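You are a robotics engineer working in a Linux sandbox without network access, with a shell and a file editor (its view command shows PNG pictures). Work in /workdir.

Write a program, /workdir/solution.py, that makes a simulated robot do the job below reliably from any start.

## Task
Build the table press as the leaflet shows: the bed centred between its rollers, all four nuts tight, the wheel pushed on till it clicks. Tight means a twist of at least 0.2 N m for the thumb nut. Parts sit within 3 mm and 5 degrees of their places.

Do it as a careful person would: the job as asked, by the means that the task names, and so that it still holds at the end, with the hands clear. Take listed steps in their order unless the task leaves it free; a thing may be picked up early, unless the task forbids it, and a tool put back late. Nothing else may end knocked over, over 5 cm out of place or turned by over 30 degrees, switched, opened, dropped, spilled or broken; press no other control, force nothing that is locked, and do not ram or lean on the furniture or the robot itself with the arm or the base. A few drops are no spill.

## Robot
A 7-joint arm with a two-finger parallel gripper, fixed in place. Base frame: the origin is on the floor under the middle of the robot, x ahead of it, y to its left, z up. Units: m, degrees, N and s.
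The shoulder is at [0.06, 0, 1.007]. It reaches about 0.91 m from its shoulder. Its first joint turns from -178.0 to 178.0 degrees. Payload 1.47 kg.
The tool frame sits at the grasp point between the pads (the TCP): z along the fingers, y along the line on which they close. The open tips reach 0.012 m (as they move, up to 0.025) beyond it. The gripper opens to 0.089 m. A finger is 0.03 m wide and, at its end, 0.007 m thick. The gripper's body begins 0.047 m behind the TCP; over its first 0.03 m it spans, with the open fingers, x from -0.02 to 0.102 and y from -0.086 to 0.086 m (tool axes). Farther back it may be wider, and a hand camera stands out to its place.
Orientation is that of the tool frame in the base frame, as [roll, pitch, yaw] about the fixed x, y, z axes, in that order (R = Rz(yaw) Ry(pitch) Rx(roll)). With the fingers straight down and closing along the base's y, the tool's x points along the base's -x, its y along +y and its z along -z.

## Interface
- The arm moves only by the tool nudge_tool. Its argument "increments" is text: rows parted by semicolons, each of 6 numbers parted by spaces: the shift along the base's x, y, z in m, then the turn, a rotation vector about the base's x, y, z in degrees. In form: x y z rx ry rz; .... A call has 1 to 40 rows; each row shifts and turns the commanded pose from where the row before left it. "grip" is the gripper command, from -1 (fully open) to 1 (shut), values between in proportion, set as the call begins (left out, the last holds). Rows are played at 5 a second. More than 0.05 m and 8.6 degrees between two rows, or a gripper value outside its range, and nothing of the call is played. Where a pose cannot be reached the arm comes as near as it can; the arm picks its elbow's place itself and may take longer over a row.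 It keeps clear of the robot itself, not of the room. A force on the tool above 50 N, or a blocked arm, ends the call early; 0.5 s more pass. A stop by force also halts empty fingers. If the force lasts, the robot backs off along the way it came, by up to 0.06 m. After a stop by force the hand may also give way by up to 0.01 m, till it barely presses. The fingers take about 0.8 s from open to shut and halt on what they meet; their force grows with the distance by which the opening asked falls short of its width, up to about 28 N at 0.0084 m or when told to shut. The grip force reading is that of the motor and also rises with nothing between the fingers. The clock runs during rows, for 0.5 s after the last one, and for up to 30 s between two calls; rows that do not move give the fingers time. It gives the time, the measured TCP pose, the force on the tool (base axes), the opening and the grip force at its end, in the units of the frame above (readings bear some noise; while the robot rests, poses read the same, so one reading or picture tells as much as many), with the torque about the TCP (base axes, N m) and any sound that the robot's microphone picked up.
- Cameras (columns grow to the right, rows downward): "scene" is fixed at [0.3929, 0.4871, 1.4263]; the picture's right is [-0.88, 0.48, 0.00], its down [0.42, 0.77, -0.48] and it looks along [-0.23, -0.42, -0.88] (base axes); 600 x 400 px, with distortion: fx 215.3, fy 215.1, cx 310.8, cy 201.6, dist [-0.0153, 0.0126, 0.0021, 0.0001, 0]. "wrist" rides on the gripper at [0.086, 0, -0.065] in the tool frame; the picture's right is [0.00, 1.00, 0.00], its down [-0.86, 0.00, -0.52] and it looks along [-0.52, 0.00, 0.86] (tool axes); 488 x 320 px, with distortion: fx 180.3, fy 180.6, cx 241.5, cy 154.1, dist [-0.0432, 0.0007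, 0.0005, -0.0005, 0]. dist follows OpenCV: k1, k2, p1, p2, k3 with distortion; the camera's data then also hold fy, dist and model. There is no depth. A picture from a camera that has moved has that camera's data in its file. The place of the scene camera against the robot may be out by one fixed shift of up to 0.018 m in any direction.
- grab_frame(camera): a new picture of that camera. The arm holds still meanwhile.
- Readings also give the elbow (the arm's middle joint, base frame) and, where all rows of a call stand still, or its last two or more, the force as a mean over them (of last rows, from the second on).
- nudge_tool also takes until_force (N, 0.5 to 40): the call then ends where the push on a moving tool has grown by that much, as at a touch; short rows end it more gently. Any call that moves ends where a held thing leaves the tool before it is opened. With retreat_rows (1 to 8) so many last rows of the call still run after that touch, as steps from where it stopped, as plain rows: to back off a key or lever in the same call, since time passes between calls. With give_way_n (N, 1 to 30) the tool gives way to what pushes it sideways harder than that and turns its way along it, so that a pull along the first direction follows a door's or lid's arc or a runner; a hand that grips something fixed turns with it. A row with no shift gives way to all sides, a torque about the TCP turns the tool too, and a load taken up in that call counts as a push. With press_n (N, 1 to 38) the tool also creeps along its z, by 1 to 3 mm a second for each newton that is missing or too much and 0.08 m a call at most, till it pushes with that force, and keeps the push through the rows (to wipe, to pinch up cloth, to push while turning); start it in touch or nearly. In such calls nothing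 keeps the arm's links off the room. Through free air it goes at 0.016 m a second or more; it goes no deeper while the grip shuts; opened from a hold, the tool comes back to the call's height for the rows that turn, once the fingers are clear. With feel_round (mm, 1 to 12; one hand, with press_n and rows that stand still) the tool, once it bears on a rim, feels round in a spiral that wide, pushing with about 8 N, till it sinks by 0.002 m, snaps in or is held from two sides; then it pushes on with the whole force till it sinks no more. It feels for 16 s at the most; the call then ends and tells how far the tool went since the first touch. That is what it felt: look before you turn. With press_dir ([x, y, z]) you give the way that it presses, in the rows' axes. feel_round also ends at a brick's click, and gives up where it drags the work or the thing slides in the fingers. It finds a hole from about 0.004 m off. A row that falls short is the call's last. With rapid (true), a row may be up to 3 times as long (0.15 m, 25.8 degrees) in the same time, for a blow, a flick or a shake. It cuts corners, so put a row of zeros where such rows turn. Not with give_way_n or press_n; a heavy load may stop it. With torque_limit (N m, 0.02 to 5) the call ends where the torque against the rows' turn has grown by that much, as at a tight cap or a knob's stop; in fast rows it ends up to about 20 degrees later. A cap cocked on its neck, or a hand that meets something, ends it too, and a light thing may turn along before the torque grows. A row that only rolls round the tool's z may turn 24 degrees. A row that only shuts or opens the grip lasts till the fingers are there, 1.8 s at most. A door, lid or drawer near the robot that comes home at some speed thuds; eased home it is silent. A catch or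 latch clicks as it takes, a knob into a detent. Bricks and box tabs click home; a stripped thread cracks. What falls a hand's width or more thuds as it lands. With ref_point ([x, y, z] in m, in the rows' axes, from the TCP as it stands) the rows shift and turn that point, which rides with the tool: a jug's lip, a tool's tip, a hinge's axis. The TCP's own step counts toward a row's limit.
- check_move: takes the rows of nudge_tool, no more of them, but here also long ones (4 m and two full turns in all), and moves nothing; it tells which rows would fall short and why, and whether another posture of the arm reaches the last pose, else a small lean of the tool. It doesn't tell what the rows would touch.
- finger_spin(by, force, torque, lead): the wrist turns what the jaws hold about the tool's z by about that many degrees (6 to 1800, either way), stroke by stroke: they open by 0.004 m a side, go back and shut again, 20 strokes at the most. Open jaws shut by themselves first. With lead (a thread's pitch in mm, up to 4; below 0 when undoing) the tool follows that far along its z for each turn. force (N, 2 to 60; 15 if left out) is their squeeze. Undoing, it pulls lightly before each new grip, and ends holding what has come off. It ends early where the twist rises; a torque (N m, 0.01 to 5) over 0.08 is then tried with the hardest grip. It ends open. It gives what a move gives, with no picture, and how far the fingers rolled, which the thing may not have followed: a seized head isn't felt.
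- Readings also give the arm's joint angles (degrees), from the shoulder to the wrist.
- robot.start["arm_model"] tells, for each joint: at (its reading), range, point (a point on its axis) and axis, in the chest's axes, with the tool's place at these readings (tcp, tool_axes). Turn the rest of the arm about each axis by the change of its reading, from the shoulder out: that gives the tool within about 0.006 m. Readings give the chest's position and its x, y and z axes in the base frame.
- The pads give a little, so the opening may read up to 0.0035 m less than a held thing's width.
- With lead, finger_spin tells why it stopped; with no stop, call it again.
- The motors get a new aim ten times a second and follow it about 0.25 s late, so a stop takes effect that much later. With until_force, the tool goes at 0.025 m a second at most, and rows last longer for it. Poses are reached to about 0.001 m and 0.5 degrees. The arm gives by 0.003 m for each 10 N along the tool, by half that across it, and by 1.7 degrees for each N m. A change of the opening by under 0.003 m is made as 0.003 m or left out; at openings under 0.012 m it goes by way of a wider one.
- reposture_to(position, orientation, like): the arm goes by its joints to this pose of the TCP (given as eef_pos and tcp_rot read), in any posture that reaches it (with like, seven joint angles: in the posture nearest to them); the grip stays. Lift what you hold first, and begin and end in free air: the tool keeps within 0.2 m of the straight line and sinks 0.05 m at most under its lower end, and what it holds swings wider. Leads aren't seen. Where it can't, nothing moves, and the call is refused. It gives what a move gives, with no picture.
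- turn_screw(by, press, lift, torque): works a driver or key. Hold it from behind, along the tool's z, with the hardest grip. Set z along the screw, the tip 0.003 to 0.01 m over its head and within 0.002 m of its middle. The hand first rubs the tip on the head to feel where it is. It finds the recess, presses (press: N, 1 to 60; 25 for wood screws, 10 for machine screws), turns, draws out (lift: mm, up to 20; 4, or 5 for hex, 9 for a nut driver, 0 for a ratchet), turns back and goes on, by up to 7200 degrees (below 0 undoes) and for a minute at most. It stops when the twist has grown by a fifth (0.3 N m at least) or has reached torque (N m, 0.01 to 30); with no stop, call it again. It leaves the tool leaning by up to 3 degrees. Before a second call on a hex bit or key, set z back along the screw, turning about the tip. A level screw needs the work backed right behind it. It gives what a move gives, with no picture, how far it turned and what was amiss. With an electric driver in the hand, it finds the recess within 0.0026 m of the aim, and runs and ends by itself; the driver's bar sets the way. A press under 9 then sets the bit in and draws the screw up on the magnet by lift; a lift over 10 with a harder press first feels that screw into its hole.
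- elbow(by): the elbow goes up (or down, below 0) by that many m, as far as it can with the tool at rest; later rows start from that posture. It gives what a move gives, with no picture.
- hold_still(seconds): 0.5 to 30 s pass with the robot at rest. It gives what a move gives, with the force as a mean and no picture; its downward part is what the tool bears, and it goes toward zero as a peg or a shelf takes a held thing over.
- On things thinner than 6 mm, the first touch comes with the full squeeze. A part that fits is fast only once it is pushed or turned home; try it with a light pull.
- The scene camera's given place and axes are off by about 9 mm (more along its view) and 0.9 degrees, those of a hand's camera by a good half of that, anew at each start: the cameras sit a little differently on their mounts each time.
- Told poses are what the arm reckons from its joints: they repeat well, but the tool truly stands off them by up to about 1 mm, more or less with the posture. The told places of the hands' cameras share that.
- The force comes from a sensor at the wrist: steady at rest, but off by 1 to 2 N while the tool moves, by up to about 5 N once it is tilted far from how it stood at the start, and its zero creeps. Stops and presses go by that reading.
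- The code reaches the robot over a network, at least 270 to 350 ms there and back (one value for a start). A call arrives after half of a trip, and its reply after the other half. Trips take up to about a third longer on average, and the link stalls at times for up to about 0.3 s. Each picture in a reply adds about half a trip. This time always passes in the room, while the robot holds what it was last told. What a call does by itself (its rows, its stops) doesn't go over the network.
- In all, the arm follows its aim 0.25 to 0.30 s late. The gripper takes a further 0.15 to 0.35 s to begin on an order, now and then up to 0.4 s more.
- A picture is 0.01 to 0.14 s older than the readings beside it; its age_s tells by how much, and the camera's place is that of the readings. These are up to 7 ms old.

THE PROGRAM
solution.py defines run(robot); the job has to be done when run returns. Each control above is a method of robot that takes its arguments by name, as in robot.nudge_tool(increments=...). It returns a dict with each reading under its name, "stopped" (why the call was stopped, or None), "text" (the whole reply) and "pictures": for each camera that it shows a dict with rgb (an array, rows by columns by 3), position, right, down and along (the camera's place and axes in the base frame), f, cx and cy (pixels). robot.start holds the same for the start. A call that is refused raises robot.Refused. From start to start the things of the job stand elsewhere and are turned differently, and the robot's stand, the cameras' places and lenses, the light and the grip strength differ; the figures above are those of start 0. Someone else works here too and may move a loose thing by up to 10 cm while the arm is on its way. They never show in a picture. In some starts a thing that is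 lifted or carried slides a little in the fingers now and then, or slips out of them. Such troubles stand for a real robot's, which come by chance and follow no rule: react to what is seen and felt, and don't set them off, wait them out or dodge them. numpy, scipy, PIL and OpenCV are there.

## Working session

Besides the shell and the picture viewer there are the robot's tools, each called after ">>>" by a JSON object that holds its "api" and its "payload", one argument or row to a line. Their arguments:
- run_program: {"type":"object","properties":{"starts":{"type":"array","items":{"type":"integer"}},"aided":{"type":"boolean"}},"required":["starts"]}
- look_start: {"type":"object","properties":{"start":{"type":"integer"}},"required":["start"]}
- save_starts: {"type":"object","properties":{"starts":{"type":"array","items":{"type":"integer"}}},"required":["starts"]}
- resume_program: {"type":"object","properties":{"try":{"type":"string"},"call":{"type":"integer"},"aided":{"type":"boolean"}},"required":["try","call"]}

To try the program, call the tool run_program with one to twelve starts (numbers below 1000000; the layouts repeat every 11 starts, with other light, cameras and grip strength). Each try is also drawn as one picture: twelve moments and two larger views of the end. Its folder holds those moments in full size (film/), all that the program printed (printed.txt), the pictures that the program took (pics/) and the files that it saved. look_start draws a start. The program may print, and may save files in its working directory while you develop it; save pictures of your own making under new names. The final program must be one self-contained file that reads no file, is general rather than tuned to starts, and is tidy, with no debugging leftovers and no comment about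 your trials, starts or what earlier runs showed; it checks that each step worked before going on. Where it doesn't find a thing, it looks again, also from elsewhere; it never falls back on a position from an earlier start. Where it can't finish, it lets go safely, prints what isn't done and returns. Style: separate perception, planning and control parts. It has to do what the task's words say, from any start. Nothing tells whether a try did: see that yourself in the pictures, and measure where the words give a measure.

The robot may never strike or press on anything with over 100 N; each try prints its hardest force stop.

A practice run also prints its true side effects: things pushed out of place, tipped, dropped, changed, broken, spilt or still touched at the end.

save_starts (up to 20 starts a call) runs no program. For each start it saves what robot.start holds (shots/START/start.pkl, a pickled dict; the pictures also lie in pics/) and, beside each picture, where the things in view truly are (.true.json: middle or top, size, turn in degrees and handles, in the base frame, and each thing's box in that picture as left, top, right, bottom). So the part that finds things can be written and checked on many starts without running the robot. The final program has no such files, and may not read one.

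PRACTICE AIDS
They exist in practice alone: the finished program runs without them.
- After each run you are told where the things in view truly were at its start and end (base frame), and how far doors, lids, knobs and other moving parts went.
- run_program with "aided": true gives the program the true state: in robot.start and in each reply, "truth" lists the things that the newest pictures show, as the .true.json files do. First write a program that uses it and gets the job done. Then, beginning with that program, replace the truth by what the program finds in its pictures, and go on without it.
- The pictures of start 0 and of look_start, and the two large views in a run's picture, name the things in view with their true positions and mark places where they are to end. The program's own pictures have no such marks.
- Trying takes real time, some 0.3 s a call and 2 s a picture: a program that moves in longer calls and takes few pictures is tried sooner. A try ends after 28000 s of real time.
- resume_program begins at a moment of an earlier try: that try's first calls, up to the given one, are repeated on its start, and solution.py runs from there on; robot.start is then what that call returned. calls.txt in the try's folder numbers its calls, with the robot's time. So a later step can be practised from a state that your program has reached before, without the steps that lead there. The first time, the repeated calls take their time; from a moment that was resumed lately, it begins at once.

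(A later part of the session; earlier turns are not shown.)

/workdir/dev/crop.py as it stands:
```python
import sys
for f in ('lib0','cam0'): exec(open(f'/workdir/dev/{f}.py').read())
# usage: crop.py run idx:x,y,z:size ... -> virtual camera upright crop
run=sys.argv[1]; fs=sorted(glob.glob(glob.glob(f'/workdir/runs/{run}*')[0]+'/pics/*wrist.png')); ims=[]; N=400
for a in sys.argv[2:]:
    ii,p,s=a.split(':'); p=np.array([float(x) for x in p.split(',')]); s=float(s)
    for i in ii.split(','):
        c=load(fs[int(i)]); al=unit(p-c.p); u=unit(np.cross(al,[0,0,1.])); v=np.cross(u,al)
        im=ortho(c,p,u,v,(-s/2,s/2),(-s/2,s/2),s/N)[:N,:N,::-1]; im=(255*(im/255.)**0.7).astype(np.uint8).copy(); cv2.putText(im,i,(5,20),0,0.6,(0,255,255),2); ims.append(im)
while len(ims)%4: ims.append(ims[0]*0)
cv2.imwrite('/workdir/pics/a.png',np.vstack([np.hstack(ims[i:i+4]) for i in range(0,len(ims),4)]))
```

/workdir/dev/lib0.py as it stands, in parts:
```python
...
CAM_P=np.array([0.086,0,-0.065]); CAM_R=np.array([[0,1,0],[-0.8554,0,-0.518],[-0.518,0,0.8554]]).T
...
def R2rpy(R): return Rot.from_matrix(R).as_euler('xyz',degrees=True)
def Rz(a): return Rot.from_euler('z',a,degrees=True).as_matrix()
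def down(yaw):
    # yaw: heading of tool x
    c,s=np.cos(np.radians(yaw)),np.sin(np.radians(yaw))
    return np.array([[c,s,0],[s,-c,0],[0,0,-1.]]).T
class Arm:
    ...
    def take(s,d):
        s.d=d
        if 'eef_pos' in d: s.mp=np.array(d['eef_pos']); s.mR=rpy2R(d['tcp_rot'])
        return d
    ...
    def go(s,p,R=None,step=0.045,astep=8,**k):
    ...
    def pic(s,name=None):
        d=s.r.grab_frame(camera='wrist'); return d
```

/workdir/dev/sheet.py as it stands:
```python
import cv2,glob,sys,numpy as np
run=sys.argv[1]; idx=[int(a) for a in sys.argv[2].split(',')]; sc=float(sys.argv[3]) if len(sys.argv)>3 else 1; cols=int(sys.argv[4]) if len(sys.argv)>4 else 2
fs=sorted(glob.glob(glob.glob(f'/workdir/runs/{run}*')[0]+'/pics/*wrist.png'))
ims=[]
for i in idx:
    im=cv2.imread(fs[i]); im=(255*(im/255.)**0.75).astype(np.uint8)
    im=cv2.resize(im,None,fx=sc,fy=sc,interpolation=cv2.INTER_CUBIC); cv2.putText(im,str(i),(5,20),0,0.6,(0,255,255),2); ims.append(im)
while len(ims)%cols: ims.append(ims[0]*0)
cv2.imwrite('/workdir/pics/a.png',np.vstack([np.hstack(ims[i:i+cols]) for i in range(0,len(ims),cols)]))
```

View /workdir/pics/b.png

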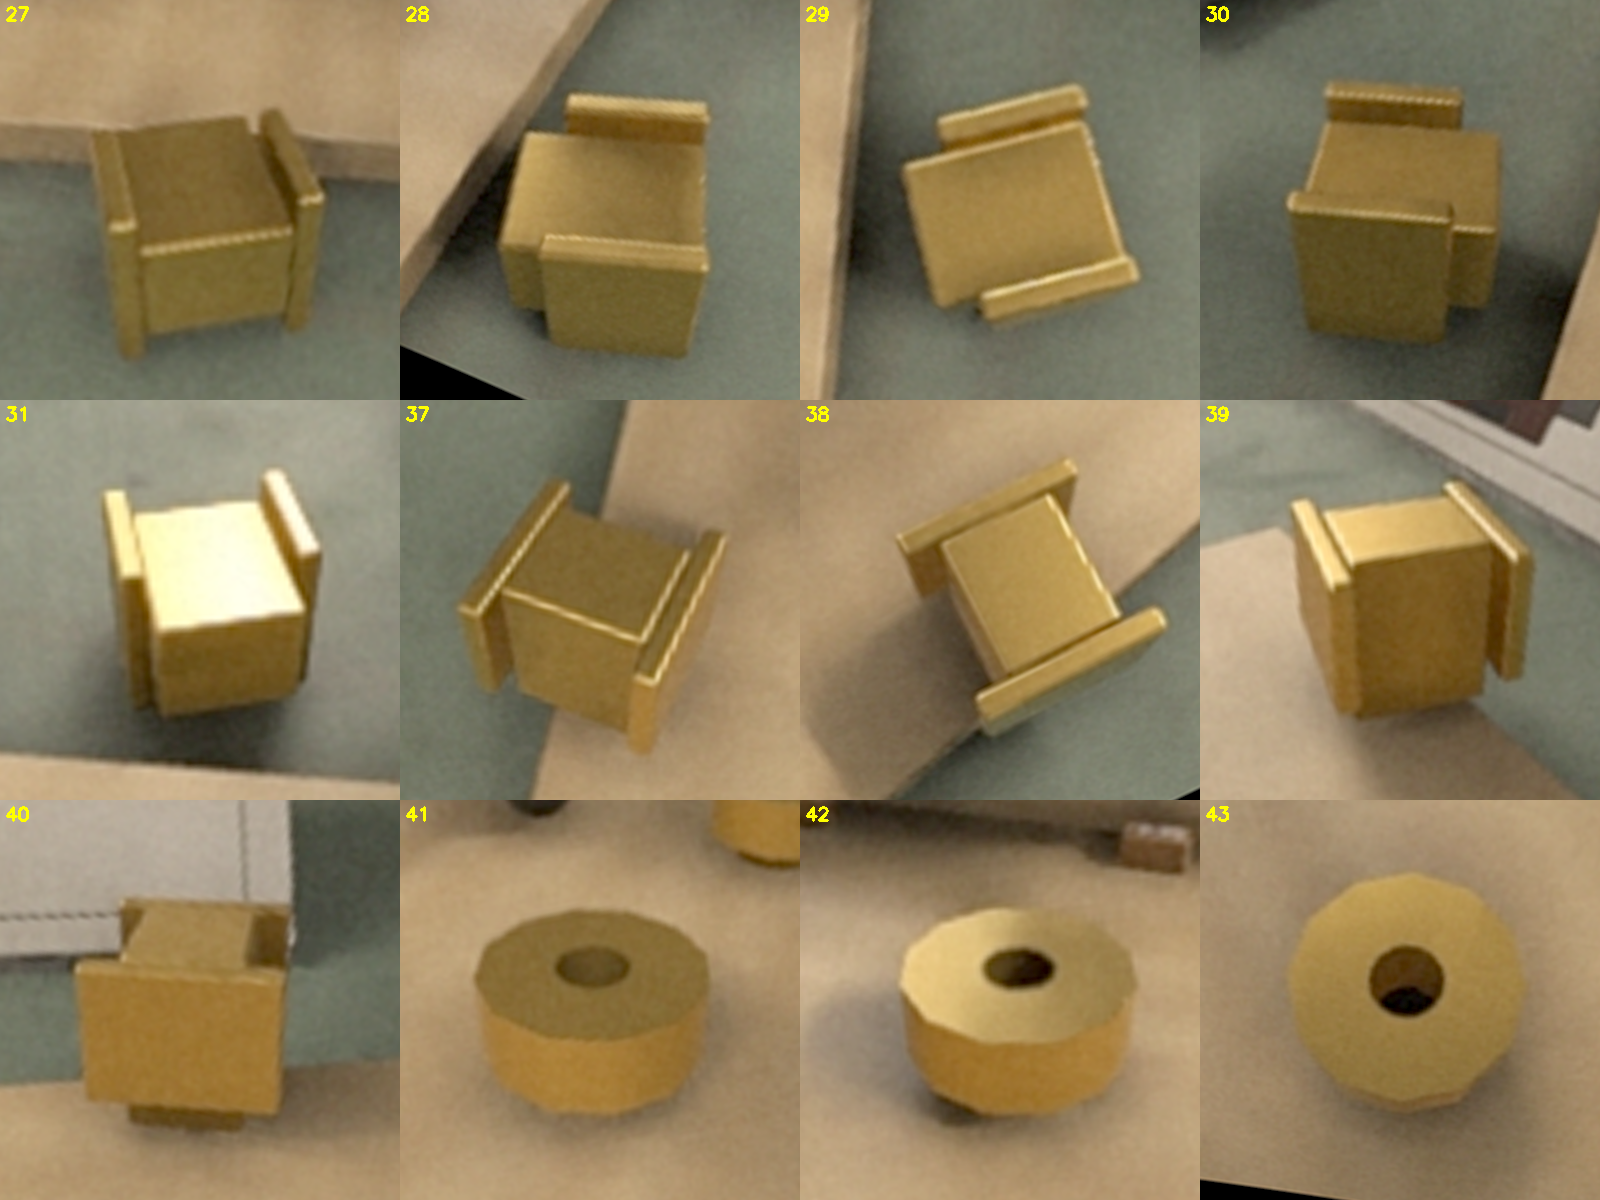

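View /workdir/pics/a.png

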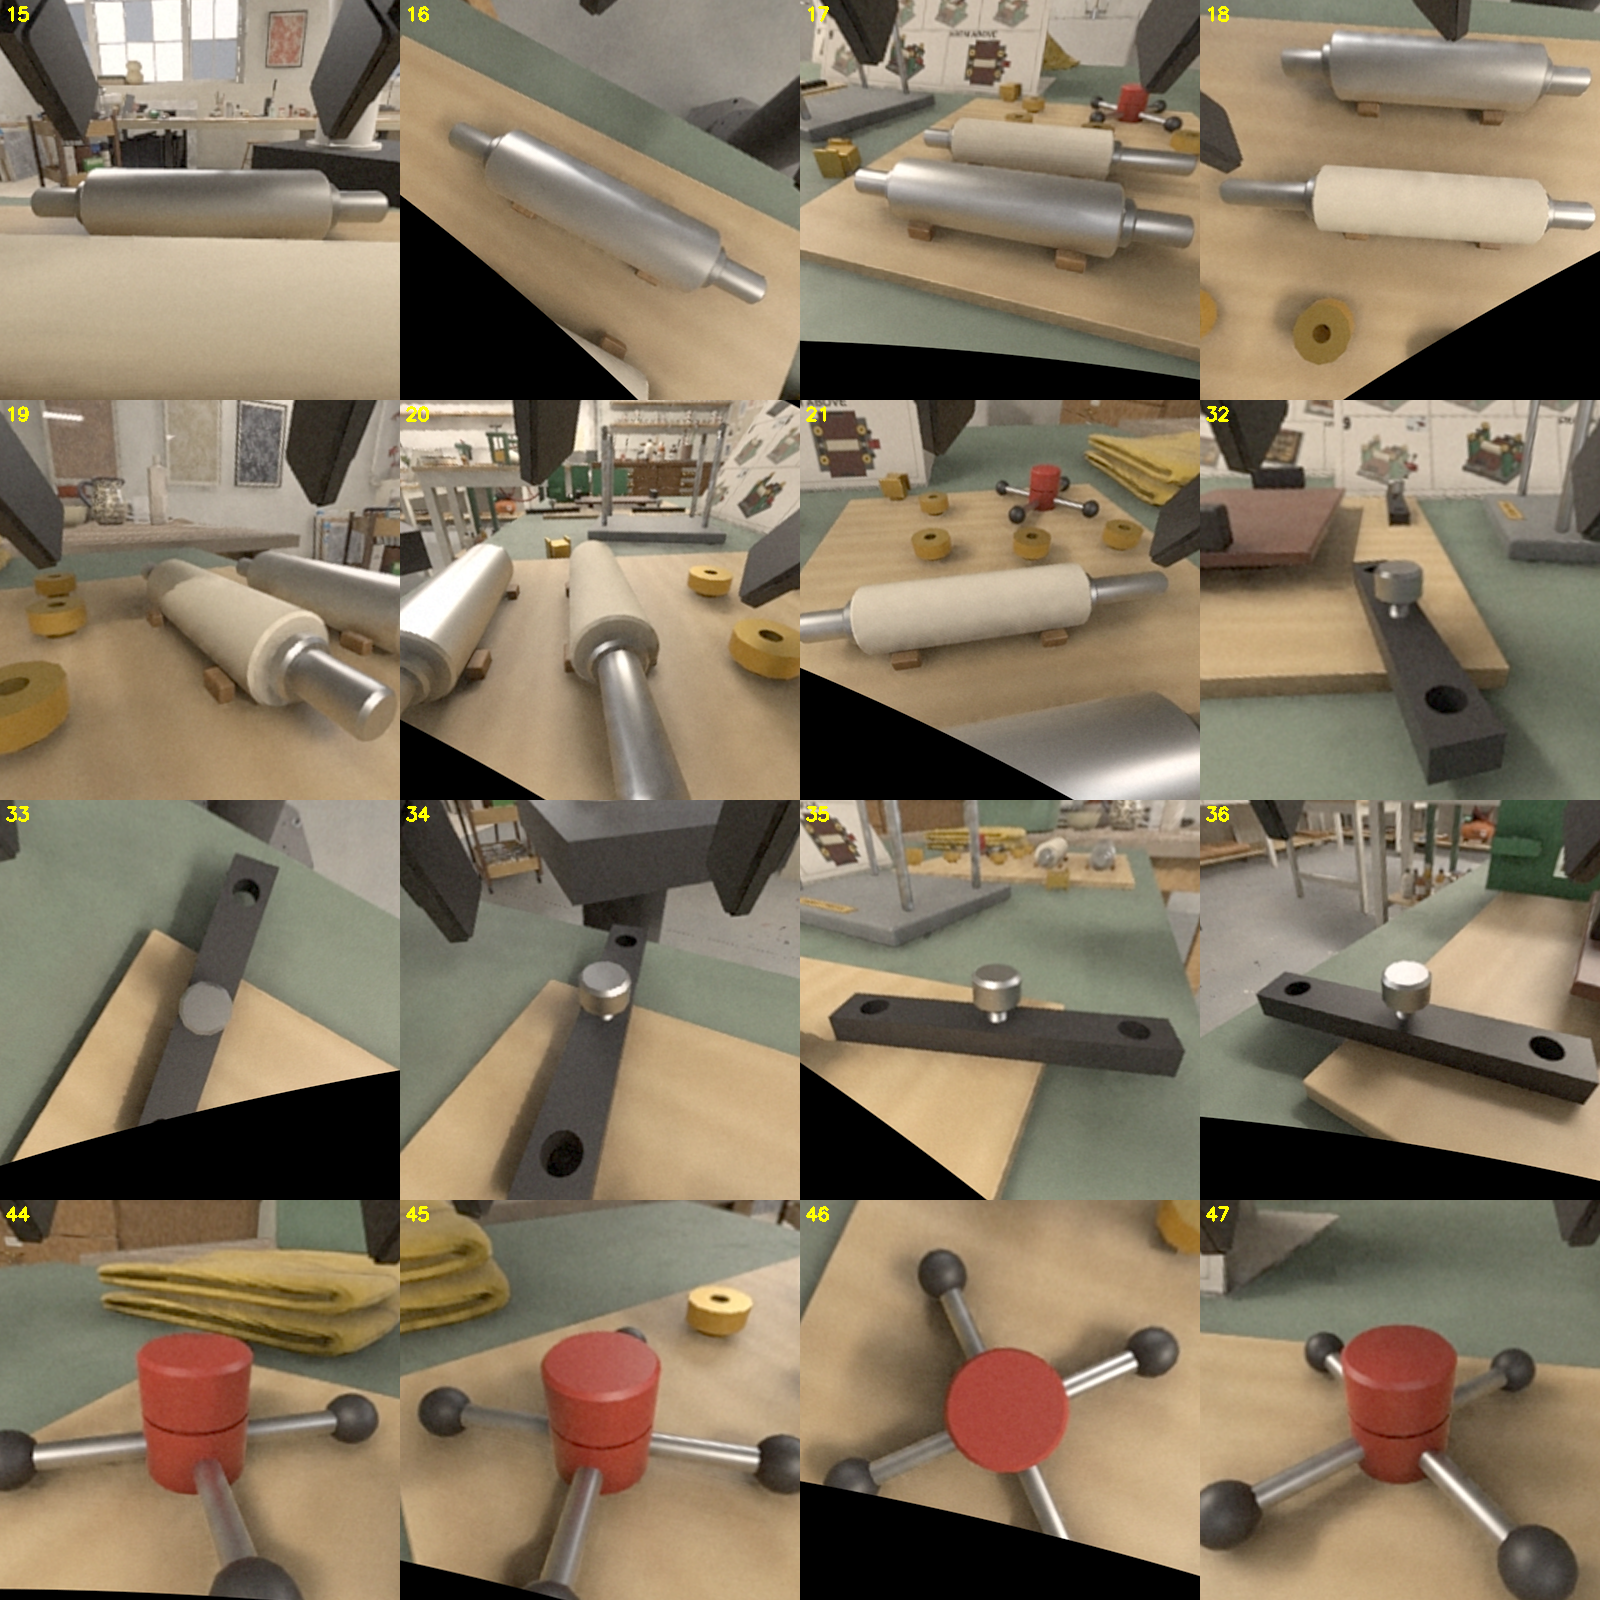

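```bash
cd /workdir
cat > dev/ex1.py <<'EOF'
def run(robot):
    A=Arm(robot); T={}
    def note(d):
        for t in d.get('truth',[]): T[(t['name'],tuple(t['centre']))]=t
    note(robot.start)
    def view(az,rc,zc,tilt,j7=0):
        R=Rz(az)@Rot.from_euler('y',-tilt,degrees=True).as_matrix()@down(-j7)
        return np.array([0.06,0,0])+Rz(az)@[rc,0,zc]-R@CAM_P,R
    p,R=view(20,0.45,1.15,10)
    d=A.take(robot.reposture_to(position=list(p),orientation=list(R2rpy(R)),like=[20,-20,0,110,0,80,0])); A.p=p; A.R=R
    print(d['time'],d['joint angles'])
    for az,rc,tilt in [(a,0.45,15) for a in (10,35,60,85)]+[(a,0.62,36) for a in (90,68,46,24,5)]:
        d=A.go(*view(az,rc,1.11,tilt)); print(d['joint angles']); note(A.pic())
    b=[t for t in T.values() if t['name']=='press base'][0]; c=np.array(b['centre']); az=np.degrees(np.arctan2(c[1],c[0]-0.06))
    A.go([c[0]*0.8,c[1]*0.8,1.0],down(az))
    for j7,tilt in ((0,0),(-60,0),(-120,0),(-90,25),(0,25),(90,25),(120,0),(60,0)):
        R=Rz(az)@Rot.from_euler('y',-tilt,degrees=True).as_matrix()@down(-j7)
        d=A.go(np.array([c[0],c[1],0.81])-R[:,2]*0.14,R); print(d['joint angles']); note(A.pic())
    import json; json.dump(list(T.values()),open('truth.json','w'))
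EOF
cat dev/lib0.py dev/ex1.py > solution.py
```

```text
(no output)
```

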